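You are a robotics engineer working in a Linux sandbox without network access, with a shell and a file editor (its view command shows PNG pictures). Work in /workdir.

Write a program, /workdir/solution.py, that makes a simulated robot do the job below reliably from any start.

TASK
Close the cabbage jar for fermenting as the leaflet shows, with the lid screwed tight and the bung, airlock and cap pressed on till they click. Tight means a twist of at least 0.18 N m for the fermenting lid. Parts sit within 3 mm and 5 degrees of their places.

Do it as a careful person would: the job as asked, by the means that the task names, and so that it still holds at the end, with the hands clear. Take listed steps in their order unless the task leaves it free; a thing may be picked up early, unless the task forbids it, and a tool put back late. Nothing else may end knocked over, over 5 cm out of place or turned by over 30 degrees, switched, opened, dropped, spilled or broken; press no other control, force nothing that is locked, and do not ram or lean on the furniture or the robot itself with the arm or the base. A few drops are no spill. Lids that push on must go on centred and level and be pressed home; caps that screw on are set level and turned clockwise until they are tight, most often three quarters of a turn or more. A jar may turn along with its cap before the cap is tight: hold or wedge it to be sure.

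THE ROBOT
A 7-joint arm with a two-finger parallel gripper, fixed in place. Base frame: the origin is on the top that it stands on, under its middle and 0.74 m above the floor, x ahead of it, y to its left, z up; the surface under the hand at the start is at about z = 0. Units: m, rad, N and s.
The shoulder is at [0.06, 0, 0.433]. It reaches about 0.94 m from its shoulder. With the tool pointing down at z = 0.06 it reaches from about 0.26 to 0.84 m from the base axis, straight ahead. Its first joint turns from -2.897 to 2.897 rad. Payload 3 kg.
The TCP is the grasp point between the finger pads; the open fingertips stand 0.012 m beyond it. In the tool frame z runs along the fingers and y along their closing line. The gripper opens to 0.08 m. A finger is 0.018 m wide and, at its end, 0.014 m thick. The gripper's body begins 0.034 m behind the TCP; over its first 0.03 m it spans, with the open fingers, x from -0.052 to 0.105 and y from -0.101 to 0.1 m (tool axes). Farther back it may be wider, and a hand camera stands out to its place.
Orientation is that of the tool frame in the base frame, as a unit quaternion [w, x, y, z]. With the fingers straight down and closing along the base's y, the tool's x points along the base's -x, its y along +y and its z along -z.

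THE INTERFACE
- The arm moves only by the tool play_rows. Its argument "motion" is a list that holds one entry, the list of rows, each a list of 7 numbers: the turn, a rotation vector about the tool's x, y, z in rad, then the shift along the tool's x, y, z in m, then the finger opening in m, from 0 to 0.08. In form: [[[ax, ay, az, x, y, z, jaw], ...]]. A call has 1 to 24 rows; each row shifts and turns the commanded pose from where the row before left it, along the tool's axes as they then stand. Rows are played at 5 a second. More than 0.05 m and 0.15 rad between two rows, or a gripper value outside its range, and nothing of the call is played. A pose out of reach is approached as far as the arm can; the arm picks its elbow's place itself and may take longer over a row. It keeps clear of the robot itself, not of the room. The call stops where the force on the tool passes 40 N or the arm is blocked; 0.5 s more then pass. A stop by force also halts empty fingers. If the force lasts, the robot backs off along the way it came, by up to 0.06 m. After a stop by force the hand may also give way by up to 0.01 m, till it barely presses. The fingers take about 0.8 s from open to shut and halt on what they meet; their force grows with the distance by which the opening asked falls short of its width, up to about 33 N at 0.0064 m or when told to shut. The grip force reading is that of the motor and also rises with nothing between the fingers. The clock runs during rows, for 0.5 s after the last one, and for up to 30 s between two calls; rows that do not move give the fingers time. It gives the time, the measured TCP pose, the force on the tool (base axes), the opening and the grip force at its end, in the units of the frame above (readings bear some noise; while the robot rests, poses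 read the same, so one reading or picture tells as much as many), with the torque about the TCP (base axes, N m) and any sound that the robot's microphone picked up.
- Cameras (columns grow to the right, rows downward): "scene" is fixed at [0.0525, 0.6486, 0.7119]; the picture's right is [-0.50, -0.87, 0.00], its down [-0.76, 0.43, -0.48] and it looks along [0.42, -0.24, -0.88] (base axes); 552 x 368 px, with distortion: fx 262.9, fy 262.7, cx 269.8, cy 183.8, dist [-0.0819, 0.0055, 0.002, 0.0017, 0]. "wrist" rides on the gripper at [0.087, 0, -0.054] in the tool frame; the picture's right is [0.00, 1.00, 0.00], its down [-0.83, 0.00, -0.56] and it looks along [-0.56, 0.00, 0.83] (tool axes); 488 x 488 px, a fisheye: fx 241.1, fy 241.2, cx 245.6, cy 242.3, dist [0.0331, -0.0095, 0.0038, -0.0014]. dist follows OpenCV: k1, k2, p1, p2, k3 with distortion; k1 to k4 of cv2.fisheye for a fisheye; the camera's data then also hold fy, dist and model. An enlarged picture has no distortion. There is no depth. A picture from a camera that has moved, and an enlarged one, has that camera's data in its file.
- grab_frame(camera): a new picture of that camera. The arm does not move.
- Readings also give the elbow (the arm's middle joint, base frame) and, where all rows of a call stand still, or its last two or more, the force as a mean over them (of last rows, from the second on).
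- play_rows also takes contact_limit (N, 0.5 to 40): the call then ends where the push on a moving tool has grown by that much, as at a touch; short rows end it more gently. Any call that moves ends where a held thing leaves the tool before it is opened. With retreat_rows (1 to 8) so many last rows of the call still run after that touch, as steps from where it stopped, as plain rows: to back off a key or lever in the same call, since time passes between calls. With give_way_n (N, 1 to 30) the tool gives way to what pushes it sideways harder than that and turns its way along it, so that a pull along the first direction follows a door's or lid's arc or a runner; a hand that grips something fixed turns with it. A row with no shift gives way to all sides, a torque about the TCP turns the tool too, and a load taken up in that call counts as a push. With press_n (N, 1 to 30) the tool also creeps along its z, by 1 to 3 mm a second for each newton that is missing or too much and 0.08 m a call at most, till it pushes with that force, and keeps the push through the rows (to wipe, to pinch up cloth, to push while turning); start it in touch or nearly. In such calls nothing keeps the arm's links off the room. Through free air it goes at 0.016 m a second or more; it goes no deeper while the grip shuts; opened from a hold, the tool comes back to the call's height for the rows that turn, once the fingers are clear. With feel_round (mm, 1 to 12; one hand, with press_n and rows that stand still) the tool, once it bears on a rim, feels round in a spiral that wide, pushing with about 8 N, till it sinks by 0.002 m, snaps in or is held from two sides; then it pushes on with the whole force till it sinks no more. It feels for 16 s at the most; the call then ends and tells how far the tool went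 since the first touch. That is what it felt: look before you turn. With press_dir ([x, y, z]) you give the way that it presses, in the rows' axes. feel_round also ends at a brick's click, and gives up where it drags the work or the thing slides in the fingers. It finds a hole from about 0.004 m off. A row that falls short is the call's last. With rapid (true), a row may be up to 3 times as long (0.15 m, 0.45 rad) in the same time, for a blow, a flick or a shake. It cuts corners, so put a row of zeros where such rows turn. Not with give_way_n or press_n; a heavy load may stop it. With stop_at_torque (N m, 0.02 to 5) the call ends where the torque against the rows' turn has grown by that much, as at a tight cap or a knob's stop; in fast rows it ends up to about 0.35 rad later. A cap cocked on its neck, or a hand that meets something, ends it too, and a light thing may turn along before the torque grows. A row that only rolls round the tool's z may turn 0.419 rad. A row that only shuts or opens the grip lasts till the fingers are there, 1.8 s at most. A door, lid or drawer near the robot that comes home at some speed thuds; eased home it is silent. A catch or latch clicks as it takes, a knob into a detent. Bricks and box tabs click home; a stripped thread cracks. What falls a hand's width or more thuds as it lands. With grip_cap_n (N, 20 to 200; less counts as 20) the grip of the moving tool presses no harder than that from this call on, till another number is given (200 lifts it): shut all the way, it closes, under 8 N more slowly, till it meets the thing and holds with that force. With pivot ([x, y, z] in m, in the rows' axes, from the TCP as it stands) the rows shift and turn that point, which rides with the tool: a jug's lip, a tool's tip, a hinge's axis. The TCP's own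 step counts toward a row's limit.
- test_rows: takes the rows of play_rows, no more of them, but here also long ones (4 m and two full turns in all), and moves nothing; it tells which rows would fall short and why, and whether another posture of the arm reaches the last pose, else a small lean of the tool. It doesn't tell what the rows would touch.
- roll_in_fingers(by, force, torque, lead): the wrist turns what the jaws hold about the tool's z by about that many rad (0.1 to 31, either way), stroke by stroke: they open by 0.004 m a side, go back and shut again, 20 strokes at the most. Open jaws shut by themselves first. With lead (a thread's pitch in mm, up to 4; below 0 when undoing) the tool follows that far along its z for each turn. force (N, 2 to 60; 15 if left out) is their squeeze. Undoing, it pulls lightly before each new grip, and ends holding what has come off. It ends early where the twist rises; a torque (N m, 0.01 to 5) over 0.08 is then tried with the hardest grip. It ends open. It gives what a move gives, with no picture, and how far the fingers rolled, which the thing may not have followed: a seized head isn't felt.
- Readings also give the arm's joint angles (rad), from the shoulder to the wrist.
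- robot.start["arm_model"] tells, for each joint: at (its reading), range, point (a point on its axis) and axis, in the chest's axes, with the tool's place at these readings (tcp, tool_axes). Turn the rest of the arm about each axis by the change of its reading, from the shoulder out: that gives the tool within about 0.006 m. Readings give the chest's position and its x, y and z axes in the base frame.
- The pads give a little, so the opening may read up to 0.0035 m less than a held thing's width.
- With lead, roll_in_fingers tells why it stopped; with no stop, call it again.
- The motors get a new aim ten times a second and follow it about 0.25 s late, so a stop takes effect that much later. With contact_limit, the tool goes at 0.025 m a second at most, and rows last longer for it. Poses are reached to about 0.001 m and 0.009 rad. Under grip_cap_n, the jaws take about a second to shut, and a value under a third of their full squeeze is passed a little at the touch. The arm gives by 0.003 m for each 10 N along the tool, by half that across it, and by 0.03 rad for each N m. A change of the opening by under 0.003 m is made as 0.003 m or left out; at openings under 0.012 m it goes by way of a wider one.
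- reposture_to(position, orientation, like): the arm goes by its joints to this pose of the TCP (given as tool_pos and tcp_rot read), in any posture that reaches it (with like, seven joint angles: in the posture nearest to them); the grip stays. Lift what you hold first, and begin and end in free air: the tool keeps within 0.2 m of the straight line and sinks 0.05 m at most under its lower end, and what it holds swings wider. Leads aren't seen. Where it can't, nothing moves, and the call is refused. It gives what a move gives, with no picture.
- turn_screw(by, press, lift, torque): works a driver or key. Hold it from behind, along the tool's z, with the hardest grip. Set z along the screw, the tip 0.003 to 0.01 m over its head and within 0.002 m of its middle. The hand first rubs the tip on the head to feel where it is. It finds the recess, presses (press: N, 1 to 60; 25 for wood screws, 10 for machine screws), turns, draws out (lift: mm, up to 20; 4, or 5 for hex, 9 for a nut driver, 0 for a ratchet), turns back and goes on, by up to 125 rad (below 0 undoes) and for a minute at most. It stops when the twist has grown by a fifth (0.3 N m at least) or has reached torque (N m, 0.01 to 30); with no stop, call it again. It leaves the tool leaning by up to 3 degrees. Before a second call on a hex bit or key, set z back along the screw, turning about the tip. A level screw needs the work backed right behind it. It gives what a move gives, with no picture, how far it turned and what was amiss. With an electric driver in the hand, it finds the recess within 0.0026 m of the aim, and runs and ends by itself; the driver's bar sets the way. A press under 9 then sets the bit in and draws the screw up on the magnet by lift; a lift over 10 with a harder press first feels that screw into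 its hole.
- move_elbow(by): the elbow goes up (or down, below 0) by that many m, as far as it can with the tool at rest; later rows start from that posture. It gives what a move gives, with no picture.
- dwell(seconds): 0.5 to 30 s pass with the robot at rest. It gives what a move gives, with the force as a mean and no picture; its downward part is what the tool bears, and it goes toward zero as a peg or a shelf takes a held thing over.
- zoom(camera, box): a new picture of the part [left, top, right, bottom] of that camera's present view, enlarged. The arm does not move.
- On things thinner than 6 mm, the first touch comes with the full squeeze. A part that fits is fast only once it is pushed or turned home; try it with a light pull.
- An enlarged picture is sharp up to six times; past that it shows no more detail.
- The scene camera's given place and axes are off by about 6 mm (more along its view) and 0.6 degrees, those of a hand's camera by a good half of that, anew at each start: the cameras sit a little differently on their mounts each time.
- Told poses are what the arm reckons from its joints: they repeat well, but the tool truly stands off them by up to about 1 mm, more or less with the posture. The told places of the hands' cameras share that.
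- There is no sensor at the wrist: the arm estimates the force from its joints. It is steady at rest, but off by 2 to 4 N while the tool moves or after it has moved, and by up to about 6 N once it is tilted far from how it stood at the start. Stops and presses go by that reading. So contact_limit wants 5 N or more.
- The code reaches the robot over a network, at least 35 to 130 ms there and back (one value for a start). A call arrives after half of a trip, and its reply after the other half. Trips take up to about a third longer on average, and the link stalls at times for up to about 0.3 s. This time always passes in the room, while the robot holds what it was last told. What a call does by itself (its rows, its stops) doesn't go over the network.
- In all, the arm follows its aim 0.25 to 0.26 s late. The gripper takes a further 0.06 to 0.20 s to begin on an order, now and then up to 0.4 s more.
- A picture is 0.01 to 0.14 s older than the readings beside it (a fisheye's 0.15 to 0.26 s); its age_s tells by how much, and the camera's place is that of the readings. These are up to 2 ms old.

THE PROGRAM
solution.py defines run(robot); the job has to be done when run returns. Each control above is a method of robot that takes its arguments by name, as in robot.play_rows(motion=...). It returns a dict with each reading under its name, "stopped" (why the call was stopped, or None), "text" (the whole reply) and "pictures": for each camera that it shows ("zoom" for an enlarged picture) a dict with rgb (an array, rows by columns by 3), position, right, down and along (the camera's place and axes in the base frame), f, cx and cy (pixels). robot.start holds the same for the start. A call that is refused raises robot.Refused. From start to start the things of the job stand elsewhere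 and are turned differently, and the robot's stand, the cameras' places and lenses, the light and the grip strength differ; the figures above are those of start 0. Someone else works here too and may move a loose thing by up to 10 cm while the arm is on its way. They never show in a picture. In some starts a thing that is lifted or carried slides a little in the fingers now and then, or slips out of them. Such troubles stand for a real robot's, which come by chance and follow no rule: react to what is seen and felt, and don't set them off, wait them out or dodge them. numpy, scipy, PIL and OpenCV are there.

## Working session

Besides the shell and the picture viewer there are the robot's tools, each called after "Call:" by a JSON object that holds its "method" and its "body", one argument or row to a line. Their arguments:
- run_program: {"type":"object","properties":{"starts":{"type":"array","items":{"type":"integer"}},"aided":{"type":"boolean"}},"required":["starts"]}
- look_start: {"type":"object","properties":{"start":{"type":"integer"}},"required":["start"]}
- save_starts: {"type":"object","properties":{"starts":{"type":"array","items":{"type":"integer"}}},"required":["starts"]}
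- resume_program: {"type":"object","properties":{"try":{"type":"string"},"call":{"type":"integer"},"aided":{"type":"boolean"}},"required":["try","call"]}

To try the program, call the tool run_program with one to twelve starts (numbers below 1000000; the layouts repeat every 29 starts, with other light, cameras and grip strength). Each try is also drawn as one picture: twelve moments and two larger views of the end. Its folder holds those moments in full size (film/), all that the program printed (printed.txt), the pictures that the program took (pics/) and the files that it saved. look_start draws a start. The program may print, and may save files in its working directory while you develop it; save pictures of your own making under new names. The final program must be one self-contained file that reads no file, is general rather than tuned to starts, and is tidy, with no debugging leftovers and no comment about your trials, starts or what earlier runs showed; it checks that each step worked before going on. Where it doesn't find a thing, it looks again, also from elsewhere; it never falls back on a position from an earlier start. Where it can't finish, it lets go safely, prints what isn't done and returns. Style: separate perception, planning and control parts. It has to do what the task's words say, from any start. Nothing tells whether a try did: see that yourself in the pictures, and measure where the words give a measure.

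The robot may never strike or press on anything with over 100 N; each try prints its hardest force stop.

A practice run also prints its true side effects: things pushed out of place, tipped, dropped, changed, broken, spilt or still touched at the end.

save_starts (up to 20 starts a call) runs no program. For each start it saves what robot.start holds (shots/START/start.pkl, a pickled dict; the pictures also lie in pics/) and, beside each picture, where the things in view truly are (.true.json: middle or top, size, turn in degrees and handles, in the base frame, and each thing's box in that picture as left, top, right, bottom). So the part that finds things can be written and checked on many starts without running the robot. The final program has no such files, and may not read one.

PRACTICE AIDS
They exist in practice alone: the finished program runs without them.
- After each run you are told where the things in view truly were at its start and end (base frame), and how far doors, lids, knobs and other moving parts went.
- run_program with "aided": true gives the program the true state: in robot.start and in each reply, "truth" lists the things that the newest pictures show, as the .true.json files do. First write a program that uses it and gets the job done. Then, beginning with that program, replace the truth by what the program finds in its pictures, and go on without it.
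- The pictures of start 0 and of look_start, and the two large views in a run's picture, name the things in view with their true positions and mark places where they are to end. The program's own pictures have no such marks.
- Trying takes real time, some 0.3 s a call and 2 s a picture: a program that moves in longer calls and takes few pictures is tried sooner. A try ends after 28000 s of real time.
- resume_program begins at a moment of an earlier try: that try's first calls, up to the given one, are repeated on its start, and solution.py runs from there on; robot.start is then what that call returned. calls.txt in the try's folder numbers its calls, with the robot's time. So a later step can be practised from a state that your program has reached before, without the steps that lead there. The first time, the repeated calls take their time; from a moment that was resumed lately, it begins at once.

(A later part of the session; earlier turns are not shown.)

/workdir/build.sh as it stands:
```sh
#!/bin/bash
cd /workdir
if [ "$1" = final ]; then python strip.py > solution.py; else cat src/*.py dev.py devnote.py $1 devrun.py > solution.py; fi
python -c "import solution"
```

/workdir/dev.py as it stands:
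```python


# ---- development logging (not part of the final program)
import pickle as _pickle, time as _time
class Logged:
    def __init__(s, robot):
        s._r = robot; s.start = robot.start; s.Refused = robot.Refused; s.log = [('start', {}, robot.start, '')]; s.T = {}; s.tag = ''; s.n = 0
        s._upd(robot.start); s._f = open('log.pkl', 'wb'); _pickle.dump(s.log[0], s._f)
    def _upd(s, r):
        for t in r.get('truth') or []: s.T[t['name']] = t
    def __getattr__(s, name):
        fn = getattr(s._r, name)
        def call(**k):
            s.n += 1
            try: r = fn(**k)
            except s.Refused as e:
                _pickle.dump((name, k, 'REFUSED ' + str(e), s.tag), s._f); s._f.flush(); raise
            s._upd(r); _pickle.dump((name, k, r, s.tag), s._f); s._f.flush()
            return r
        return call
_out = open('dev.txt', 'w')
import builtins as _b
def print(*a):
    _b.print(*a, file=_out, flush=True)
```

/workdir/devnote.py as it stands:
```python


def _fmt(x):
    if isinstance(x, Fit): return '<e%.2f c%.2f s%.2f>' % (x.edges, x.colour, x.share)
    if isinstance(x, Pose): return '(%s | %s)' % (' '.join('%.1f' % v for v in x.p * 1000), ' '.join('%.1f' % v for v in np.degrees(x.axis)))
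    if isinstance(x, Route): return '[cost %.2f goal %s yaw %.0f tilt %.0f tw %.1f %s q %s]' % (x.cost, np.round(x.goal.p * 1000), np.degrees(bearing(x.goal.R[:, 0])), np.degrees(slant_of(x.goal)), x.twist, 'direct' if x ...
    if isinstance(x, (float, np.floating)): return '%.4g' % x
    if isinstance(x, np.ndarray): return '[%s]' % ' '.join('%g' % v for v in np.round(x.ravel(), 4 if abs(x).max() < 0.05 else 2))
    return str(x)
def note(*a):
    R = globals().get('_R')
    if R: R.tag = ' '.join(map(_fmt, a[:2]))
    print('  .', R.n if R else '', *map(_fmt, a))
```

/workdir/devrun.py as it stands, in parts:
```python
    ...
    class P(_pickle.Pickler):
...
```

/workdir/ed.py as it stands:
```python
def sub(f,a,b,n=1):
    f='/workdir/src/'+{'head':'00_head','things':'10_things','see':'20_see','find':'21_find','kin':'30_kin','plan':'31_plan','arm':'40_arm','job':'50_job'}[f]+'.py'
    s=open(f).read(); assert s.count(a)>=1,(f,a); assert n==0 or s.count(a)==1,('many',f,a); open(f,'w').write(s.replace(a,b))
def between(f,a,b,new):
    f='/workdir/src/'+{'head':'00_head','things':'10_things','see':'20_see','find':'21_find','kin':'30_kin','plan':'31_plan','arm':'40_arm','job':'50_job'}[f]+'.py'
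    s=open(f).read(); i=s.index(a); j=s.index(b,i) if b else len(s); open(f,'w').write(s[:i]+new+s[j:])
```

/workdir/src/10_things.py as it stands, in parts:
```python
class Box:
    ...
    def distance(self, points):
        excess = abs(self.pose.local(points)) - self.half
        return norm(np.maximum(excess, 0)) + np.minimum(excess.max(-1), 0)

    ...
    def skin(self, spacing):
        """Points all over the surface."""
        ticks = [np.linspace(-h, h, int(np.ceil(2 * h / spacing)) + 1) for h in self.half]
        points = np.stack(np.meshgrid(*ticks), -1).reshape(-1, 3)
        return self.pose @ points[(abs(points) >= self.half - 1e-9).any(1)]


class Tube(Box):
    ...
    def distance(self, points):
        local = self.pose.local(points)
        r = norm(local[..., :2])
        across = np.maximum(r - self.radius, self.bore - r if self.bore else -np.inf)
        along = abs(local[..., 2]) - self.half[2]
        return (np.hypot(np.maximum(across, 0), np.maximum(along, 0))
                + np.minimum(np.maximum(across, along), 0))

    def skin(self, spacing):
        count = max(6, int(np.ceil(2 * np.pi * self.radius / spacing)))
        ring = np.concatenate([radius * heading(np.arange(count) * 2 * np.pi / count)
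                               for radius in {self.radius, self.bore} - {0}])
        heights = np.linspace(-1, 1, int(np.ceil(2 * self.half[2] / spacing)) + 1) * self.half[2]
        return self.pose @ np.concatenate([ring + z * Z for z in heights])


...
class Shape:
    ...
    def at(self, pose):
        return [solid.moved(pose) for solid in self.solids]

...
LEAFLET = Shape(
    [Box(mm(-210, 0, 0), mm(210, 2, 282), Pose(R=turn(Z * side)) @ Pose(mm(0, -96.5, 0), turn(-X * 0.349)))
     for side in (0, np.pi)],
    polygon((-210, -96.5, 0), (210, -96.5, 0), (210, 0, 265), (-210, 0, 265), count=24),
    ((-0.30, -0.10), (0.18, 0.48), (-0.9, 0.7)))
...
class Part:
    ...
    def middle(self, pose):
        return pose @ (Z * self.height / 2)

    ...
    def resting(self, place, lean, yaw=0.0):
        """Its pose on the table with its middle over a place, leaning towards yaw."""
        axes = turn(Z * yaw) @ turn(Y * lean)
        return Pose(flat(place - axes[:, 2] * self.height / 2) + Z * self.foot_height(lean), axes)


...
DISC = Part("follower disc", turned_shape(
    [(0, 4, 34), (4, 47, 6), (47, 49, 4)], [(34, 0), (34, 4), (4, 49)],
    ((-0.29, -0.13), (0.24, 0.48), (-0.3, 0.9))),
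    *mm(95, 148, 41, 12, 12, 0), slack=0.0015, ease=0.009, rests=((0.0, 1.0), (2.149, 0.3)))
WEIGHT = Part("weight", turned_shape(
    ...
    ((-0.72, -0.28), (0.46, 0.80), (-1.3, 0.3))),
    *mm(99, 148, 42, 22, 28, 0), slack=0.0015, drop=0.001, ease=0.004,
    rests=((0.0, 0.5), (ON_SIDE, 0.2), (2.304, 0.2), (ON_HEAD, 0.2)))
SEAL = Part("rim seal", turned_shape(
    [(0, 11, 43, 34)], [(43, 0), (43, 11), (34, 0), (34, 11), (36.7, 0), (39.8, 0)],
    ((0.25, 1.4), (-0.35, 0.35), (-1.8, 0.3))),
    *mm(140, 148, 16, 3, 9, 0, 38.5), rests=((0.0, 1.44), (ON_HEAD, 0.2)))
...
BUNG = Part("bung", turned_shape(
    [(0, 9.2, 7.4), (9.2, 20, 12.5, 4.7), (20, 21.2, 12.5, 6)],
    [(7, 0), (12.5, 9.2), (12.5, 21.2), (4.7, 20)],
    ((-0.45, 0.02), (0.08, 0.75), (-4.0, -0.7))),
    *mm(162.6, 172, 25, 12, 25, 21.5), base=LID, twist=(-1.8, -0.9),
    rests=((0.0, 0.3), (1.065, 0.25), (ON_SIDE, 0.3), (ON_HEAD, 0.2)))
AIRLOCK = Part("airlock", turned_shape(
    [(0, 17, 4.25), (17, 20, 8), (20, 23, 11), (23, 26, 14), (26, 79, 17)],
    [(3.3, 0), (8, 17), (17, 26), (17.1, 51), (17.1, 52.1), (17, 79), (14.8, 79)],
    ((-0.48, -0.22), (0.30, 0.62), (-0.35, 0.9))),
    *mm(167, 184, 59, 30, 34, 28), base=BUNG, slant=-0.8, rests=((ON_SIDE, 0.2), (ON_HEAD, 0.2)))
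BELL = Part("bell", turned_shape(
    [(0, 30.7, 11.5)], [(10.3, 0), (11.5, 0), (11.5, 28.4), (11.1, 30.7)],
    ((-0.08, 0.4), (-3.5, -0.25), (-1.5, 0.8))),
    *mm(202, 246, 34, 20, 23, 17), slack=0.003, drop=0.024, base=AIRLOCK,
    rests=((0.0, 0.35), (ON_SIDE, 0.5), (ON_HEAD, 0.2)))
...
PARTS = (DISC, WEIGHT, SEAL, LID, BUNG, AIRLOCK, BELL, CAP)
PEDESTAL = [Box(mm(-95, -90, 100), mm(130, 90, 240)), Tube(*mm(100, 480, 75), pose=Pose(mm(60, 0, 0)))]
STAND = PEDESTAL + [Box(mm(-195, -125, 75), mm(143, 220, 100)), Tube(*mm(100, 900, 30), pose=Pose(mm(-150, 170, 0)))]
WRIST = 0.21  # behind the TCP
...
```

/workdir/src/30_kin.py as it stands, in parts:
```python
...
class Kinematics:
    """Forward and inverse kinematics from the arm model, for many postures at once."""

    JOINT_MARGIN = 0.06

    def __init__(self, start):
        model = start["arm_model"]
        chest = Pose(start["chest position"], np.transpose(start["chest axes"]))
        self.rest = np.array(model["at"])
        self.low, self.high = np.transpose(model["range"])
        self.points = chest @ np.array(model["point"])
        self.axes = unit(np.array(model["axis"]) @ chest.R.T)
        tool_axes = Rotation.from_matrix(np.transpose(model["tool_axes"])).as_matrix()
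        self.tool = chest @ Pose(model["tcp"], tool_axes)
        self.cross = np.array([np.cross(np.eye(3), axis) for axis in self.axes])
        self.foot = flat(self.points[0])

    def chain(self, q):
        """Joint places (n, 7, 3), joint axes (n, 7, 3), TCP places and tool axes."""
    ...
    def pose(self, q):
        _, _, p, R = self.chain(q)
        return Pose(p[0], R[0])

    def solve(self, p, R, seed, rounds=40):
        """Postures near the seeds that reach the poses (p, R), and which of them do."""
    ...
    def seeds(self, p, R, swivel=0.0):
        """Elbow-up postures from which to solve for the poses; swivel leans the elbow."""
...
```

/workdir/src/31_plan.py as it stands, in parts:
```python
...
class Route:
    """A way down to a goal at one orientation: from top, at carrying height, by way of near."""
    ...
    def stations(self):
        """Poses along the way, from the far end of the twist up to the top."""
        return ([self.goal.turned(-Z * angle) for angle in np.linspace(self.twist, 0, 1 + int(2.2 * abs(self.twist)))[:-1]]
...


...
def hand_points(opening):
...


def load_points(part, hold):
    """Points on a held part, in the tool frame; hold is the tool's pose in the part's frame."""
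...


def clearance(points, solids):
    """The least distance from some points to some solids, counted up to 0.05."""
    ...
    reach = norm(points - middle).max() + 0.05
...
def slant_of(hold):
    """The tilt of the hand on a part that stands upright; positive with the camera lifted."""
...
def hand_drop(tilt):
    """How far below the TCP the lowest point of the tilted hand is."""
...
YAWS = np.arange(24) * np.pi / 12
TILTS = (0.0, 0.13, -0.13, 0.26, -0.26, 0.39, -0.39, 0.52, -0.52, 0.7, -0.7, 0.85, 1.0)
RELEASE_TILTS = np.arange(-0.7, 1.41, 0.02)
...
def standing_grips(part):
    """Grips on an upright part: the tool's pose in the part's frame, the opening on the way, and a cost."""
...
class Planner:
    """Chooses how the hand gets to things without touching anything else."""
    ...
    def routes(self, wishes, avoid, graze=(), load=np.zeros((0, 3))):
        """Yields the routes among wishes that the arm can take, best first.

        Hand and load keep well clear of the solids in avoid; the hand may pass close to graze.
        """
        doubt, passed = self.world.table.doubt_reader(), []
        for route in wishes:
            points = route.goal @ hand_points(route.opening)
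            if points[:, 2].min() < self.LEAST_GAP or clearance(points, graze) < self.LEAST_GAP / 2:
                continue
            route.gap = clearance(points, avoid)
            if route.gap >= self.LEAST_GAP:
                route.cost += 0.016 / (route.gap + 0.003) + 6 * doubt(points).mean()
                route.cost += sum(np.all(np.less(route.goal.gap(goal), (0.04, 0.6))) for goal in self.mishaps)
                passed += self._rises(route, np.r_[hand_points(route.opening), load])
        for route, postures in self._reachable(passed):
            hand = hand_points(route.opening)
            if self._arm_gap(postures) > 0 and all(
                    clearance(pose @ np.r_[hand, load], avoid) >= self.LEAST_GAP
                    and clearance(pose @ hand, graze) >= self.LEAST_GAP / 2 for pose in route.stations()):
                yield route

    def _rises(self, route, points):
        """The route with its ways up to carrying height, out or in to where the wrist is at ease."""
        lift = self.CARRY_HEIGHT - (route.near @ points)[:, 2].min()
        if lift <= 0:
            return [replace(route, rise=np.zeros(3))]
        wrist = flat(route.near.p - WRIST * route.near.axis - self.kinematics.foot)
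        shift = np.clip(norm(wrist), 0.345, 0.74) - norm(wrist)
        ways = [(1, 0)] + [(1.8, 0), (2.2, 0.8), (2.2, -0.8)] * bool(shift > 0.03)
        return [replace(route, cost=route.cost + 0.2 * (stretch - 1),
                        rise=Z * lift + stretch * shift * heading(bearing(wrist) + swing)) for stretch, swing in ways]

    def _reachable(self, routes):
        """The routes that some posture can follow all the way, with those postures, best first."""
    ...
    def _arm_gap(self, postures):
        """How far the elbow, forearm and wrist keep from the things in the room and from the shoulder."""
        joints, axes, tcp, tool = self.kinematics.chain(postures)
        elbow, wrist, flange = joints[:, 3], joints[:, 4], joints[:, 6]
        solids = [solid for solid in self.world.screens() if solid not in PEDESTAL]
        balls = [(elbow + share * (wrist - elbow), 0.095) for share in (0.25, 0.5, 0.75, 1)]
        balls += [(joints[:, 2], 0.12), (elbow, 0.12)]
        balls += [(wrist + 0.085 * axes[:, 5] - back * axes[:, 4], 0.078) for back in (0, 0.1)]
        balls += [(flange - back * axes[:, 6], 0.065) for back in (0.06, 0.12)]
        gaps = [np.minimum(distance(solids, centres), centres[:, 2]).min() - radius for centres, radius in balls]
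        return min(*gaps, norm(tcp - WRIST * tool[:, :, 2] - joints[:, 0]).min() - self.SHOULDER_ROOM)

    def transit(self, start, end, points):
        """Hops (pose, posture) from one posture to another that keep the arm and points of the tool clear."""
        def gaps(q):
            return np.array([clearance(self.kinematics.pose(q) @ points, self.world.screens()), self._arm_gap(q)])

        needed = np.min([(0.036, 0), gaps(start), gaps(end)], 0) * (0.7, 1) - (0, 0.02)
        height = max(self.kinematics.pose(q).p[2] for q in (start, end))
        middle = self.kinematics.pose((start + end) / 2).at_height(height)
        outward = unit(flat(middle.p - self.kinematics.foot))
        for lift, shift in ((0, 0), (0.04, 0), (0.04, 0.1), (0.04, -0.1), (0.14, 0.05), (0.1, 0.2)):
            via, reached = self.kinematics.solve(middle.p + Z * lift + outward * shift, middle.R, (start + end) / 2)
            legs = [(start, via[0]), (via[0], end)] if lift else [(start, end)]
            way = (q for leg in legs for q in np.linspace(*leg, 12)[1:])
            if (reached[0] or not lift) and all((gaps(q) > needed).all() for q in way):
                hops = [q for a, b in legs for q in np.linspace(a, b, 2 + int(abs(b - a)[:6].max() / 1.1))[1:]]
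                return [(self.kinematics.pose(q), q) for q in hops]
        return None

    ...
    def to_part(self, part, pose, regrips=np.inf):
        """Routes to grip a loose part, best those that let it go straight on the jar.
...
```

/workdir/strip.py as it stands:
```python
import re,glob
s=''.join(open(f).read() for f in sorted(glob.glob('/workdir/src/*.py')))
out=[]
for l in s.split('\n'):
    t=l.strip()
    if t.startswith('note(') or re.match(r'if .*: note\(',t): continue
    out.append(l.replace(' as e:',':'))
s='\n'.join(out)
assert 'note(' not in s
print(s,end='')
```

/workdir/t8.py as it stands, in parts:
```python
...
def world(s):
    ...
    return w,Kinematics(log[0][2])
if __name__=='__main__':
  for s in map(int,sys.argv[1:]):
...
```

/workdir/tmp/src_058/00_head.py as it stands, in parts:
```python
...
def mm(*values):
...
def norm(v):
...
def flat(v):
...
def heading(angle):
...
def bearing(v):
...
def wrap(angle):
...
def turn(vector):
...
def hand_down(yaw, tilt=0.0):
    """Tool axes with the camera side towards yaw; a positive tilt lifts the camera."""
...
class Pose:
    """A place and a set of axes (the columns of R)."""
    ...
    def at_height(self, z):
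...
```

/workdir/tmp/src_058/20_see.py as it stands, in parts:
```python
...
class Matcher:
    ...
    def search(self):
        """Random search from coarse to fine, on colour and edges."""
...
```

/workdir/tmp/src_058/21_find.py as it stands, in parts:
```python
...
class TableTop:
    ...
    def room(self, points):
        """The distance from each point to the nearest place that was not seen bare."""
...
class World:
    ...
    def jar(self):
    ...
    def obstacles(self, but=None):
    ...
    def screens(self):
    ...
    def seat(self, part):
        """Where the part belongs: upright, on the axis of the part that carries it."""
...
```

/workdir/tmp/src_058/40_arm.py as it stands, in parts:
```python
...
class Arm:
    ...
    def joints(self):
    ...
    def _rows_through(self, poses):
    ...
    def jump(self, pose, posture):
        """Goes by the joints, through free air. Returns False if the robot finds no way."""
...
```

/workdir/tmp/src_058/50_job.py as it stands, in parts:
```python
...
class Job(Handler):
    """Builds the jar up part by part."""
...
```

```bash
cd /workdir && cat > t33.py <<'E'
from t8 import *
np.set_printoptions(precision=2,suppress=True,linewidth=170)
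def why(P,wishes,avoid,graze=(),load=np.zeros((0,3)),n=6):
    passed=[]
    for route in wishes:
        pts=route.goal@hand_points(route.opening)
        if pts[:,2].min()<.002 or clearance(pts,graze)<.001 or clearance(pts,avoid)<.002: continue
        passed+=P._rises(route,np.r_[hand_points(route.opening),load])
    R=P._reachable(passed); print('  passed',len(passed),'reachable',len(R))
    out=[]
    for route,post in R:
        j,a,tcp,tool=P.kinematics.chain(post)
        solids=[s for s in P.world.screens() if s not in PEDESTAL]
        hand=hand_points(route.opening)
        out.append((P._arm_gap(post),'yaw %.0f tilt %.0f c%.1f'%(np.degrees(bearing(route.goal.R[:,0])),np.degrees(slant_of(route.goal)),route.cost),'wrist %.3f'%norm(tcp-WRIST*tool[:,:,2]-j[:,0]).min(),'elbow %.3f'%min(distance(solids,j[:,2]).min(),distance(solids,j[:,3]).min()),'hand %.3f'%min(clearance(p@np.r_[hand,load],avoid) for p in route.stations()),post[0]))
    for o in sorted(out,key=lambda o:-o[0])[:n]: print('   %.3f'%o[0],*o[1:])
w,k=world(10); P=Planner(k,w); part=DISC
for tilt in (0,.13,.26,.39,-.26,-.39):
    hold=Pose((0,0,part.grip),hand_down(0.,tilt)); seat=w.seat(part); lead=Z*(part.mouth+.016-seat.p[2]); print(tilt)
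    why(P,[Route(seat@Pose(R=turn(Z*y))@hold,lead,part.width+part.ease) for y in YAWS],w.obstacles(but=part),w.jar(),load_points(part,hold),3)
w,k=world(2); P=Planner(k,w); part=BELL; pose=w.loose[part]
for p in PARTS[:6]: del w.loose[p]; w.fitted[p]=w.seat(p)
why(P,[Route(pose@h,-.055*(pose@h).axis,o,c) for h,o,c in standing_grips(part)],w.obstacles(but=part)+w.jar(),part.shape.at(pose))
E
python t33.py; for r in 046 047 048 049 050 051 052 053 054 055; do grep -A2 "===== bell" runs/${r}_start2/dev.txt 2>/dev/null| cut -c1-150; done
```

```text
0
  passed 96 reachable 0
0.13
  passed 96 reachable 40
   -0.005 yaw -135 tilt 7 c1.9 wrist 0.280 elbow 0.306 hand 0.033 [ 2.74 -0.22 -2.35  2.97 -0.99  0.25  0.59]
   -0.005 yaw -135 tilt 7 c2.1 wrist 0.280 elbow 0.306 hand 0.033 [ 2.74 -0.22 -2.35  2.97 -0.99  0.25  0.59]
   -0.005 yaw -135 tilt 7 c2.2 wrist 0.280 elbow 0.306 hand 0.033 [ 2.74 -0.22 -2.35  2.97 -0.99  0.25  0.59]
0.26
  passed 96 reachable 8
   -0.087 yaw 165 tilt 15 c2.1 wrist 0.288 elbow 0.033 hand 0.050 [-1.63 -0.17  2.45  2.94  1.06  0.39  0.03]
   -0.095 yaw 165 tilt 15 c2.2 wrist 0.288 elbow 0.025 hand 0.050 [-1.63 -0.17  2.45  2.94  1.06  0.39  0.03]
   -0.104 yaw 165 tilt 15 c2.0 wrist 0.288 elbow 0.016 hand 0.050 [-1.63 -0.17  2.45  2.94  1.06  0.39  0.03]
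0.39
  passed 0 reachable 0
-0.26
  passed 96 reachable 16
   -0.088 yaw -15 tilt -15 c2.1 wrist 0.288 elbow 0.032 hand 0.050 [-1.63 -0.17  2.45  2.94  1.06  0.39 -3.11]
   -0.096 yaw -15 tilt -15 c2.2 wrist 0.288 elbow 0.024 hand 0.050 [-1.63 -0.17  2.45  2.94  1.06  0.39 -3.11]
   -0.104 yaw -15 tilt -15 c2.0 wrist 0.288 elbow 0.016 hand 0.050 [-1.63 -0.17  2.45  2.94  1.06  0.39 -3.11]
-0.39
  passed 0 reachable 0
  passed 36 reachable 8
   -0.015 yaw 150 tilt 15 c2.5 wrist 0.276 elbow 0.135 hand -0.016 [-1.91 -0.73  2.62  2.8   1.93  0.64 -0.69]
   -0.019 yaw 135 tilt 15 c2.4 wrist 0.266 elbow 0.108 hand -0.014 [-1.76 -0.8   2.51  2.83  2.03  0.8  -0.47]
   -0.019 yaw 135 tilt 15 c2.5 wrist 0.266 elbow 0.145 hand -0.008 [-1.76 -0.8   2.51  2.83  2.03  0.8  -0.47]
   -0.022 yaw 150 tilt 15 c2.4 wrist 0.276 elbow 0.098 hand -0.009 [-1.91 -0.73  2.62  2.8   1.93  0.64 -0.69]
   -0.035 yaw 135 tilt 15 c2.4 wrist 0.266 elbow 0.085 hand 0.006 [-1.76 -0.8   2.51  2.83  2.03  0.8  -0.47]
   -0.056 yaw 15 tilt 0 c2.2 wrist 0.229 elbow 0.316 hand -0.010 [ 2.34 -0.79 -2.63  2.81 -2.37  0.52 -1.4 ]
```

```bash
cd /workdir && cat > x8.py <<'E'

def run(robot):
    job = Job(robot); arm, k = job.arm, job.planner.kinematics
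    for az in (0.68, 0.2, -0.68, 1.2):
        for tilt in (0, 0.13, 0.2, 0.26):
          line = ''
          for rel in (0, 0.6, -0.6):
            top = Pose(k.foot + (0.345 - 0.21 * np.sin(tilt) * np.cos(rel)) * heading(az) + 0.38 * Z, hand_down(az + np.pi + rel, tilt))
            q, ok = k.solve(top.p, top.R, k.seeds(top.p, top.R))
            if not ok[0] or not arm.jump(top, q[0]): line += ' nojump'; continue
            for r in (0.252, 0.235):
                at = Pose(k.foot + r * heading(az), top.R)
                poses = [at.at_height(z) for z in (0.30, 0.28, 0.26, 0.24, 0.22, 0.2, 0.18, 0.16, 0.136, 0.2, 0.3)] + [top]
                text = robot.test_rows(motion=[arm._rows_through(poses)])["text"]
                m = re.search(r'row ([\d, ]+) \(row (\d+): (.*?); short by (\S+) m', text)
                line += ' | w%.0f ' % (1000 * norm(flat(at.p - 0.21 * at.axis - k.foot))) + ('%s %s %s' % (m.group(1).replace(' ', ''), 'BODY' if 'body' in m.group(3) else m.group(3)[:7], m.group(4)) if m else 'ok' if 'every' in text else text[:50])
          print('az %.1f t%.2f' % (az, tilt), line)
E
./build.sh x8.py
```

```text
(no output)
```

Call:
{"method": "run_program", "body": {
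  "starts": [10],
  "aided": true
}}

```text
start 10: the program ran to its end; ended at 90 s after 144 calls; force stops 0; side effects: none; picture: runs/061_start10/film.png
truly, at the start (base frame, m): follower disc middle [0.085, 0.274, 0.025], turned -23.0 degrees; stoneware weight middle [0.053, 0.55, 0.02], turned -54.0 degrees; rim seal middle [0.228, 0.403, 0.006], turned -101.0 degrees; airlock bell middle [0.351, -0.003, 0.016], turned -9.0 degrees; fermenting lid middle [0.388, 0.474, 0.021], turned -147.0 degrees; rubber bung middle [0.297, -0.067, 0.011], turned 152.0 degrees; airlock middle [0.139, -0.254, 0.017], turned -41.0 degrees; airlock cap middle [0.278, 0.01, 0.008], turned -118.0 degrees
truly, at the end (base frame, m): follower disc middle [0.085, 0.274, 0.025], turned -23.0 degrees; stoneware weight middle [0.053, 0.55, 0.02], turned -54.0 degrees; rim seal middle [0.228, 0.403, 0.006], turned -101.0 degrees; airlock bell middle [0.351, -0.003, 0.016], turned -9.0 degrees; fermenting lid middle [0.388, 0.474, 0.021], turned -147.0 degrees; rubber bung middle [0.297, -0.067, 0.011], turned 152.0 degrees; airlock middle [0.139, -0.254, 0.017], turned -41.0 degrees; airlock cap middle [0.278, 0.01, 0.008], turned -118.0 degrees; cabbage jar middle [0.255, 0.16, 0.079], turned -90.0 degrees
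az -0.7 t0.20  | w294 ok | w277 ok | w287 ok | w270 ok | w287 ok | w270 ok
az -0.7 t0.26  | w306 ok | w289 ok | w298 ok | w281 ok | w298 ok | w281 ok
az 1.2 t0.00  | w252 1,2,3,4,5,6,7,8,9,10,11 BODY 0.01 | w235 1,2,3,4,5,6,7,8,9,10,11 BODY 0.027 | w252 1,2,3,
az 1.2 t0.13  | w279 ok | w262 3,4,5,6,7,8,9,10,11 BODY 0.017 | w275 5,6,7,8,9,10,11 BODY 0.021 | w258 2,3,4,5
az 1.2 t0.20  | w294 ok | w277 5,6,7,8,9,10 BODY 0.009 | w287 ok | w270 4,5,6,7,8,9,10 BODY 0.01 | w287 ok | w
az 1.2 t0.26  | w306 ok | w289 ok | w298 ok | w281 9 BODY 0.025 | w298 ok | w281 9 joint 4 0.018
```

```bash
cd /workdir && cat runs/061_start10/dev.txt
```

```text
az 0.7 t0.00  | w252 1,2,3,4,5,6,7,8,9,10,11 BODY 0.019 | w235 1,2,3,4,5,6,7,8,9,10,11 BODY 0.017 | w252 1,2,3,4,5,6,7,8,9,10,11 BODY 0.019 | w235 1,2,3,4,5,6,7,8,9,10,11 BODY 0.017 | w252 1,2,3,4,5,6,7,8,9,10,11 BODY 0.019 | w235 1,2,3,4,5,6,7,8,9,10,11 BODY 0.017
az 0.7 t0.13  | w279 6,7,8,9,10 BODY 0.023 | w262 3,4,5,6,7,8,9,10,11 BODY 0.016 | w275 5,6,7,8,9,10,11 BODY 0.02 | w258 2,3,4,5,6,7,8,9,10,11 BODY 0.005 | w275 4,5,6,7,8,9,10,11 BODY 0.01 | w258 2,3,4,5,6,7,8,9,10,11 BODY 0.009
az 0.7 t0.20  | w294 ok | w277 5,6,7,8,9,10 BODY 0.011 | w287 ok | w270 4,5,6,7,8,9,10 BODY 0.008 | w287 ok | w270 4,5,6,7,8,9,10,11 BODY 0.021
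az 0.7 t0.26  | w306 ok | w289 ok | w298 ok | w281 9 joint 4 0.024 | w298 ok | w281 6,7,8,9,10 BODY 0.02
az 0.2 t0.00  | w252 1,2,3,4,5,6,7,8,9,10,11 BODY 0.004 | w235 1,2,3,4,5,6,7,8,9,10,11 BODY 0.018 | w252 1,2,3,4,5,6,7,8,9,10,11 BODY 0.005 | w235 1,2,3,4,5,6,7,8,9,10,11 BODY 0.018 | w252 1,2,3,4,5,6,7,8,9,10,11 BODY 0.004 | w235 1,2,3,4,5,6,7,8,9,10,11 BODY 0.017
az 0.2 t0.13  | w279 5,6,7,8,9,10 BODY 0.008 | w262 3,4,5,6,7,8,9,10,11 BODY 0.019 | w275 5,6,7,8,9,10,11 BODY 0.02 | w258 2,3,4,5,6,7,8,9,10,11 BODY 0.005 | w275 ok | w258 3,4,5,6,7,8,9,10,11 BODY 0.005
az 0.2 t0.20  | w294 ok | w277 5,6,7,8,9,10 BODY 0.01 | w287 ok | w270 4,5,6,7,8,9,10 BODY 0.012 | w287 ok | w270 ok
az 0.2 t0.26  | w306 ok | w289 ok | w298 ok | w281 9 joint 4 0.024 | w298 ok | w281 ok
az -0.7 t0.00  | w252 3,4,5,6,7,10,11 joint 2 0.009 | w235 1,2,3,4,5,6,7,8,9,10,11 BODY 0.018 | w252 4,5,6,7,10,11 joint 2 0.021 | w235 1,2,3,4,5,6,7,8,9,10,11 BODY 0.018 | w252 4,5,6,7,10,11 joint 2 0.021 | w235 1,2,3,4,5,6,7,8,9,10,11 joint 2 0.008
az -0.7 t0.13  | w279 ok | w262 ok | w275 ok | w258 ok | w275 ok | w258 ok
az -0.7 t0.20  | w294 ok | w277 ok | w287 ok | w270 ok | w287 ok | w270 ok
az -0.7 t0.26  | w306 ok | w289 ok | w298 ok | w281 ok | w298 ok | w281 ok
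az 1.2 t0.00  | w252 1,2,3,4,5,6,7,8,9,10,11 BODY 0.01 | w235 1,2,3,4,5,6,7,8,9,10,11 BODY 0.027 | w252 1,2,3,4,5,6,7,8,9,10,11 BODY 0.01 | w235 1,2,3,4,5,6,7,8,9,10,11 BODY 0.027 | w252 1,2,3,4,5,6,7,8,9,10,11 BODY 0.004 | w235 1,2,3,4,5,6,7,8,9,10,11 BODY 0.018
az 1.2 t0.13  | w279 ok | w262 3,4,5,6,7,8,9,10,11 BODY 0.017 | w275 5,6,7,8,9,10,11 BODY 0.021 | w258 2,3,4,5,6,7,8,9,10,11 BODY 0.007 | w275 5,6,7,8,9,10,11 BODY 0.021 | w258 2,3,4,5,6,7,8,9,10,11 BODY 0.017
az 1.2 t0.20  | w294 ok | w277 5,6,7,8,9,10 BODY 0.009 | w287 ok | w270 4,5,6,7,8,9,10 BODY 0.01 | w287 ok | w270 4,5,6,7,8,9,10,11 BODY 0.02
az 1.2 t0.26  | w306 ok | w289 ok | w298 ok | w281 9 BODY 0.025 | w298 ok | w281 9 joint 4 0.018
  . 144 cpu 0.3801
```

```bash
cd /workdir && python - <<'E'
from ed import *
sub('kin','''    JOINT_MARGIN = 0.06
''','''    JOINT_MARGIN = 0.06
    EXTRA_BEND = 0.13  # of the elbow; the arm makes up for this much by swinging the elbow out
''')
sub('kin','''        self.points = chest''','''        self.high[3] += self.EXTRA_BEND
        self.points = chest''')
sub('plan','TILTS = (0.0, 0.13, -0.13, 0.26, -0.26, 0.39, -0.39, 0.52, -0.52, 0.7, -0.7, 0.85, 1.0)','TILTS = (0.0, 0.1, -0.1, 0.2, -0.2, 0.3, -0.3, 0.4, -0.4, 0.52, -0.52, 0.7, -0.7, 0.85, 1.0)')
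sub('things','*mm(95, 148, 41, 12, 12, 0)','*mm(95, 148, 41, 28, 12, 0)')
sub('things','*mm(99, 148, 42, 22, 28, 0)','*mm(99, 148, 42, 29, 28, 0)')
E
python t33.py | tail -8; (python t8.py 10 2 > tmp/a.txt 2>&1 &  python t8.py 4 6 > tmp/b.txt 2>&1; wait); cat tmp/a.txt tmp/b.txt
```

```text
  passed 0 reachable 0
  passed 48 reachable 52
   -0.004 yaw 180 tilt 17 c1.1 wrist 0.299 elbow 0.239 hand -0.007 [ 0.79  0.64 -0.14  2.77  1.64  0.27 -1.01]
   -0.004 yaw 180 tilt 17 c1.1 wrist 0.294 elbow 0.239 hand 0.004 [ 0.79  0.64 -0.14  2.77  1.64  0.27 -1.01]
   -0.004 yaw 180 tilt 17 c1.1 wrist 0.299 elbow 0.238 hand 0.004 [ 0.79  0.64 -0.14  2.77  1.64  0.27 -1.01]
   -0.004 yaw 180 tilt 17 c0.8 wrist 0.294 elbow 0.157 hand 0.004 [ 0.09  0.64  0.19  2.96  0.23 -0.16  0.03]
   -0.004 yaw 180 tilt 17 c0.9 wrist 0.299 elbow 0.183 hand -0.007 [ 0.09  0.64  0.19  2.96  0.23 -0.16  0.03]
   -0.004 yaw 180 tilt 17 c1.1 wrist 0.299 elbow 0.189 hand 0.004 [ 0.09  0.64  0.19  2.96  0.23 -0.16  0.03]
== 10 jar r 0.252 [20, 20, 20]
er disc r0.28 c2.7 t-11 sk0  jar c0.8 t-11 tw0.0 1.9s 2.0s
weight  r0.55 c1.8 t-11 sk0  jar c0.8 t-11 tw0.0 2.1s 2.2s
lid     r0.58 c1.9 t11 sk0  jar c0.9 t11 tw1.0 16.5s 18.3s
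bung    r0.25 c2.6 t11 sk0  jar c1.0 t11 tw-0.9 6.3s 7.1s
airlock r0.30 c3.8 t-10 sk15 REGRIP [0.09 0.45 0.02] jar c0.4 t-44 tw0.0 2.8s 6.4s
bell    r0.29 c4.5 t49 sk0 REGRIP [0.1  0.44 0.04] jar c0.8 t11 tw0.0 4.7s 6.1s
cap     r0.22 c3.6 t17 sk0  jar c0.6 t17 tw0.0 5.0s 5.2s
== 2 jar r 0.304 [0, 0, 0]
bung    r0.36 c2.9 t-11 sk0  jar c0.6 t-11 tw-1.8 2.1s 2.3s
airlock r0.42 c4.7 t10 sk30 REGRIP [0.42 0.27 0.02] jar c0.4 t-44 tw0.0 2.0s 5.2s
bell    r0.19  NO PICK 2.0
== 4 jar r 0.325 [0, 0, 0]
bung    r0.23 c6.3 t40 sk0 REGRIP [0.03 0.49 0.03] jar c0.6 t0 tw-1.8 2.2s 3.6s
airlock r0.17 c4.1 t-10 sk-0 REGRIP [0.03 0.5  0.02] jar c0.4 t-44 tw0.0 2.7s 6.2s
== 6 jar r 0.342 [0, 0, 0]
airlock r0.36 c3.3 t-0 sk0 REGRIP [0.52 0.23 0.02] jar c0.4 t-44 tw0.0 1.9s 5.7s
```

```bash
cd /workdir && cat > t34.py <<'E'
exec(open('t33.py').read().split('w,k=world(10)')[0])
w,k=world(2); P=Planner(k,w); part=BELL; pose=w.loose[part]; print(pose.p,w.holder.p,w.block.p)
for p in PARTS[:6]: del w.loose[p]; w.fitted[p]=w.seat(p)
avoid=w.obstacles(but=part)+w.jar()
for tilt in sorted(TILTS):
    row=''
    for y in YAWS:
        h=[h for h,o,c in standing_grips(part) if abs(slant_of(h)-tilt)<.01 and abs(wrap(bearing(h.R[:,1])+np.pi/2-y))<.01][0]
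        g=pose@h; pts=g@hand_points(.039); gap=min(clearance(pts,avoid),pts[:,2].min())
        if gap<.002: row+='   .'; continue
        R=P._reachable(P._rises(Route(g,-.055*g.axis,.039),hand_points(.039)))
        R=[(r,q) for r,q in R if min(clearance(p@hand_points(.039),avoid) for p in r.stations())>.002]
        row+='%4.0f'%(1000*max(P._arm_gap(q) for r,q in R)) if R else '   x'
    print('%5.2f'%tilt,row)
E
python t34.py
```

```text
[0.24 0.06 0.  ] [0.36 0.   0.  ] [ 0.12 -0.22  0.  ]
-0.70    .   .   .   .   .   .   .   .   .   .   .   .   .   .   .   .   .   .   .   .   .   .   .   .
-0.52    .   .   .   .   .   .   .   .   .   .   .   .   .   .   .   .   .   .   .   .   .   .   .   .
-0.40    .   .   .   .   .   .   .   .   .   .   .   .   .   .   .   .   .   .   .   .   .   .   .   .
-0.30    .   .   .   .   .   .   .   .   .   .   .   .   .   .   .   .   .   .   .   .   .   .   .   .
-0.20    .   .   .   .   .   .   .   .   .   .   .   .   .   .   .   .   .   .   .   .   .   .   .   .
-0.10    .   x   .   .   .   .   .   .   .   .   .   .   .   .   .   .   .   .   .   .   .   .   .   .
 0.00    .   x   .   .   .   .   .   .   .   .   .   .   .   .   .   .   .   .   .   .   .   .   .   .
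 0.10    .   x   .   .   .   .   .   .   .   .   .   .   .   .   .   .   .   .   .   .   .   .   .   .
 0.20    .   x   x   .   .   .   .   .   . -29   .   .   .   .   .   .   .   .   .   .   .   .   .   .
 0.30    .   x   .   .   .   .   .   .   . -12   x   x  -4   .   .   .   .   .   .   .   .   .   .   .
 0.40    .   x   .   .   .   .   .   .   .   .   .   .   .   .   .   .   .   .   .   .   .   .   .   .
 0.52    .   .   .   .   .   .   .   .   .   .   .   .   .   .   .   .   .   .   .   .   .   .   .   .
 0.70    .   .   .   .   .   .   .   .   .   .   .   .   .   .   .   .   .   .   .   .   .   .   .   .
 0.85    .   .   .   .   .   .   .   .   .   .   .   .   .   .   .   .   .   .   .   .   .   .   .   .
 1.00    .   .   .   .   .   .   .   .   .   .   .   .   .   .   .   .   .   .   .   .   .   .   .   .
```

Call:
{"method": "look_start", "body": {
  "start": 2
}}

```text
time: 0.0
tool_pos: [0.4813, -0.0589, 0.3551]
tcp_rot: [0.0, -0.001, 1.0, -0.001]
wrist_force: [0.0, 0.0, 0.0]
torque: [0.0, 0.0, 0.0]
opening: 0.08
grasp_force: 0.0
joint angles: [-0.113, -0.262, -0.024, 2.571, -0.01, 0.833, -0.133]
elbow: [0.058, -0.002, 0.7598]
chest position: [-0.0, -0.0, 0.433]
chest axes: [[1.0, 0.0, 0.0], [0.0, 1.0, 0.0], [0.0, 0.0, 1.0]]
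pictures: runs/062_start2/pics/000_scene.png, runs/062_start2/pics/000_wrist.png
```

```bash
cd /workdir && python - <<'E'
import cv2,numpy as np
a=cv2.imread('runs/062_start2/pics/000_scene.png'); b=cv2.imread('runs/062_start2/pics/000_wrist.png')
a=cv2.resize(a,None,fx=1.9,fy=1.9); b=cv2.resize(b,(a.shape[0],)*2)
cv2.imwrite('tmp/m1.png',np.hstack([a,b]))
E
ls -d runs/*_start2; grep -c "" runs/046_start2/dev.txt; tail -5 runs/046_start2/dev.txt | cut -c1-150
```

```text
runs/032_start2
runs/046_start2
runs/050_start2
runs/051_start2
runs/052_start2
runs/053_start2
runs/062_start2
115
  . 323 close look airlock <e0.88 c0.36 s1.00> <e0.40 c0.27 s1.00>
  . 323 correction 0.0001381 0.0003221 0.01464
airlock: the hand touched something on its way to the airlock
Stopped: the airlock could not be put on. Not done: airlock, bell, cap.
  . 329 cpu 38.97
```

View /workdir/tmp/m1.png

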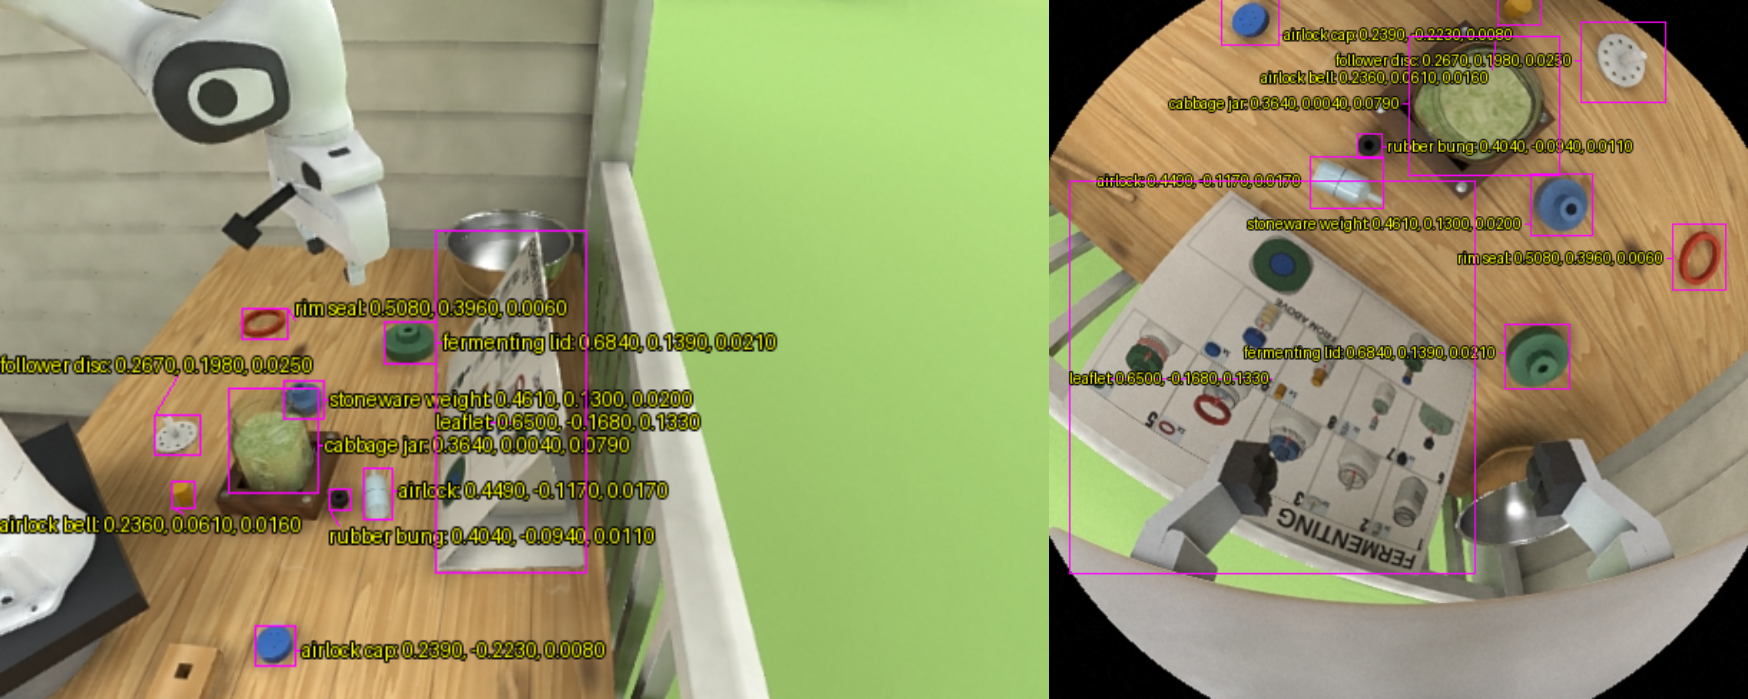

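```bash
cd /workdir && python - <<'E'
from ed import *
between('plan','        for route, postures in self._reachable(passed):','    def _rises(','''        tight = []
        for route, postures in self._reachable(passed):
            hand, gap = hand_points(route.opening), self._arm_gap(postures)
            if gap > 0 and all(clearance(pose @ np.r_[hand, load], avoid) >= self.LEAST_GAP
                               and clearance(pose @ hand, graze) >= self.LEAST_GAP / 2 for pose in route.stations()):
                if gap > 0.01:
                    yield route
                else:
                    tight.append(route)
        yield from tight

''')
sub('plan','0.095) for share in (0.25, 0.5, 0.75, 1)]','0.085) for share in (0.25, 0.5, 0.75, 1)]')
sub('plan','[(joints[:, 2], 0.12), (elbow, 0.12)]','[(joints[:, 2], 0.11), (elbow, 0.11)]')
sub('plan','axes[:, 4], 0.078)','axes[:, 4], 0.068)')
sub('plan','axes[:, 6], 0.065)','axes[:, 6], 0.055)')
sub('plan','np.min([(0.036, 0), gaps(start), gaps(end)], 0) * (0.7, 1) - (0, 0.02)','0.7 * np.min([(0.036, 0.01), gaps(start), gaps(end)], 0) - (0, 0.015)')
E
cat > t35.py <<'E'
from t8 import *
rng=np.random.default_rng(int(sys.argv[1])); N=int(sys.argv[2]); reach=float(sys.argv[3]); bad=tot=0
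for s in map(int,sys.argv[4:]):
    w,k=world(s); P=Planner(k,w)
    for p in PARTS:
        p0=w.loose[p]
        for n in range(N):
            for _ in range(200):
                c=p.middle(p0)+heading(rng.uniform(-np.pi,np.pi))*rng.uniform(0.04,reach)
                pose=p.resting(c,p.rests[0][0],bearing(p0.axis) if p is AIRLOCK else 0.)
                pts=pose@np.concatenate([x.skin(.005) for x in p.shape.solids])
                if clearance(pts,w.obstacles(but=p)+w.jar())>.015 and w.table.room(c[None])[0]>.02 and clearance(flat(pts)+.09*Z,STAND)>0 and norm(flat(c)-k.foot)<.86: break
            else: continue
            w.loose[p]=pose; tot+=1
            if next(P.to_part(p,pose),None) is None:
                bad+=1; print(s,p.name,np.round(c*1000),'r%.0f'%(1000*norm(flat(c)-k.foot)),'jar %.0f'%(1000*norm(flat(c-w.holder.p))),'leaflet %.0f'%(1000*distance(LEAFLET.at(w.leaflet),c)),'stand %.0f'%(1000*distance(STAND,flat(c)+.09*Z)),flush=True)
        del w.loose[p]; w.fitted[p]=w.seat(p)
print(bad,'of',tot)
E
time (python t35.py 0 3 0.1 10 2 4 6 0 1 3 > tmp/a.txt 2>&1 &  python t35.py 1 3 0.1 5 7 8 9 11 12 13 14 > tmp/b.txt 2>&1; wait); cat tmp/a.txt tmp/b.txt
```

```text
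10 bell [374.  90.  15.] r327 jar 138 leaflet 36 stand 231
2 bell [162.  69.  15.] r124 jar 212 leaflet 430 stand 19
2 bell [161.  71.  15.] r124 jar 214 leaflet 432 stand 18
4 airlock [189. 115.  17.] r173 jar 159 leaflet 282 stand 46
4 airlock [194. 142.  17.] r195 jar 133 leaflet 275 stand 51
4 airlock [188. 125.  17.] r179 jar 150 leaflet 282 stand 45
6 bung [ 414. -197.   11.] r406 jar 237 leaflet 55 stand 281
3 bell [175. -63.  15.] r131 jar 391 leaflet 365 stand 32
8 of 168
8 rim seal [820. 389.   6.] r854 jar 358 leaflet 158 stand 697
11 airlock [ 482. -212.   17.] r472 jar 110 leaflet 64 stand 350
2 of 192
real	4m1.396s
user	7m48.178s
sys	0m0.183s
```

```bash
cd /workdir && cat > t36.py <<'E'
exec(open('t33.py').read().split('w,k=world(10)')[0])
CASES=[(10,BELL,374,90),(2,BELL,162,69),(4,AIRLOCK,189,115),(4,AIRLOCK,194,142),(6,BUNG,414,-197),(3,BELL,175,-63),(8,SEAL,820,389),(11,AIRLOCK,482,-212)]
def case(s,part,x,y):
    w,k=world(s); P=Planner(k,w); p0=w.loose[part]
    for p in PARTS[:PARTS.index(part)]: del w.loose[p]; w.fitted[p]=w.seat(p)
    pose=w.loose[part]=part.resting(mm(x,y,0),part.rests[0][0],bearing(p0.axis) if part is AIRLOCK else 0.)
    return w,k,P,pose
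if __name__=='__main__':
  rng=np.random.default_rng(0)
  for c in CASES[int(sys.argv[1])::2]:
    w,k,P,pose=case(*c); part=c[1]; avoid=w.obstacles(but=part)+w.jar(); print(c[0],part.name,c[2:])
    for roll in (0,0.3):
        wishes=[]
        for _ in range(4000):
            yaw,tilt,r=rng.uniform(-np.pi,np.pi),rng.uniform(-.7,1.3),rng.uniform(-roll,roll)
            R=hand_down(yaw,tilt)@turn(X*r)
            if part is AIRLOCK:
                g=Pose(pose@(Z*rng.uniform(.035,.07)),R); g=g.at_height(max(.017,hand_drop(tilt)+.0035+abs(r)*.03))
                if abs(g.R[:,1]@pose.axis)>.75: continue
                o=.05+.045*abs(g.R[:,1]@pose.axis)
            else:
                g=Pose(pose.p+Z*max(part.grip,hand_drop(tilt)+.0035),R)@Pose(Y*part.offset*rng.choice((-1,1))); o=part.width+.014
            wishes.append(Route(g,-.055*g.axis,round(min(o,.08),2)))
        t0=time.time(); R=list(itertools.islice(P.routes(wishes,avoid,part.shape.at(pose)),40))
        print('  roll',roll,len(R),['y%.0f t%.0f r%.0f g%.0f'%(np.degrees(bearing(r.goal.R[:,1])+np.pi/2),np.degrees(slant_of(r.goal)),np.degrees(r.goal.R[2,1]),r.gap*1000) for r in R[::6]],'%.0fs'%(time.time()-t0),flush=True)
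E
time (python t36.py 0 > tmp/a.txt 2>&1 &  python t36.py 1 > tmp/b.txt 2>&1; wait); cat tmp/a.txt tmp/b.txt
```

```text
10 bell (374, 90)
  roll 0 0 [] 9s
  roll 0.3 3 ['y186 t-6 r-1 g7'] 9s
4 airlock (189, 115)
  roll 0 40 ['y144 t40 r0 g11', 'y144 t40 r0 g11', 'y144 t54 r0 g8', 'y146 t49 r0 g9', 'y144 t54 r0 g8', 'y146 t37 r0 g9', 'y139 t44 r0 g9'] 6s
  roll 0.3 40 ['y144 t40 r6 g13', 'y144 t40 r6 g13', 'y144 t40 r6 g13', 'y144 t50 r2 g11', 'y146 t48 r10 g11', 'y144 t50 r2 g11', 'y146 t48 r10 g11'] 4s
6 bung (414, -197)
  roll 0 40 ['y183 t-38 r0 g8', 'y175 t-39 r0 g7', 'y175 t-39 r0 g7', 'y15 t74 r0 g6', 'y15 t74 r0 g5', 'y15 t74 r0 g6', 'y8 t72 r0 g4'] 7s
  roll 0.3 40 ['y180 t-39 r3 g8', 'y180 t-39 r3 g8', 'y266 t28 r-9 g7', 'y169 t-39 r3 g6', 'y13 t73 r1 g6', 'y265 t33 r-11 g4', 'y13 t73 r1 g6'] 6s
8 rim seal (820, 389)
  roll 0 40 ['y262 t-38 r0 g26', 'y259 t-35 r0 g24', 'y262 t-34 r0 g21', 'y153 t-34 r0 g22', 'y157 t-33 r0 g17', 'y265 t-39 r0 g21', 'y251 t-38 r0 g10'] 6s
  roll 0.3 6 ['y261 t-39 r0 g28'] 3s
2 bell (162, 69)
  roll 0 16 ['y5 t-38 r0 g6', 'y5 t-38 r0 g6', 'y5 t-35 r0 g3'] 6s
  roll 0.3 0 [] 5s
4 airlock (194, 142)
  roll 0 0 [] 5s
  roll 0.3 3 ['y147 t74 r4 g2'] 3s
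3 bell (175, -63)
  roll 0 0 [] 4s
  roll 0.3 0 [] 4s
11 airlock (482, -212)
  roll 0 0 [] 5s
  roll 0.3 0 [] 3s
real	0m52.664s
user	1m30.706s
sys	0m0.152s
```

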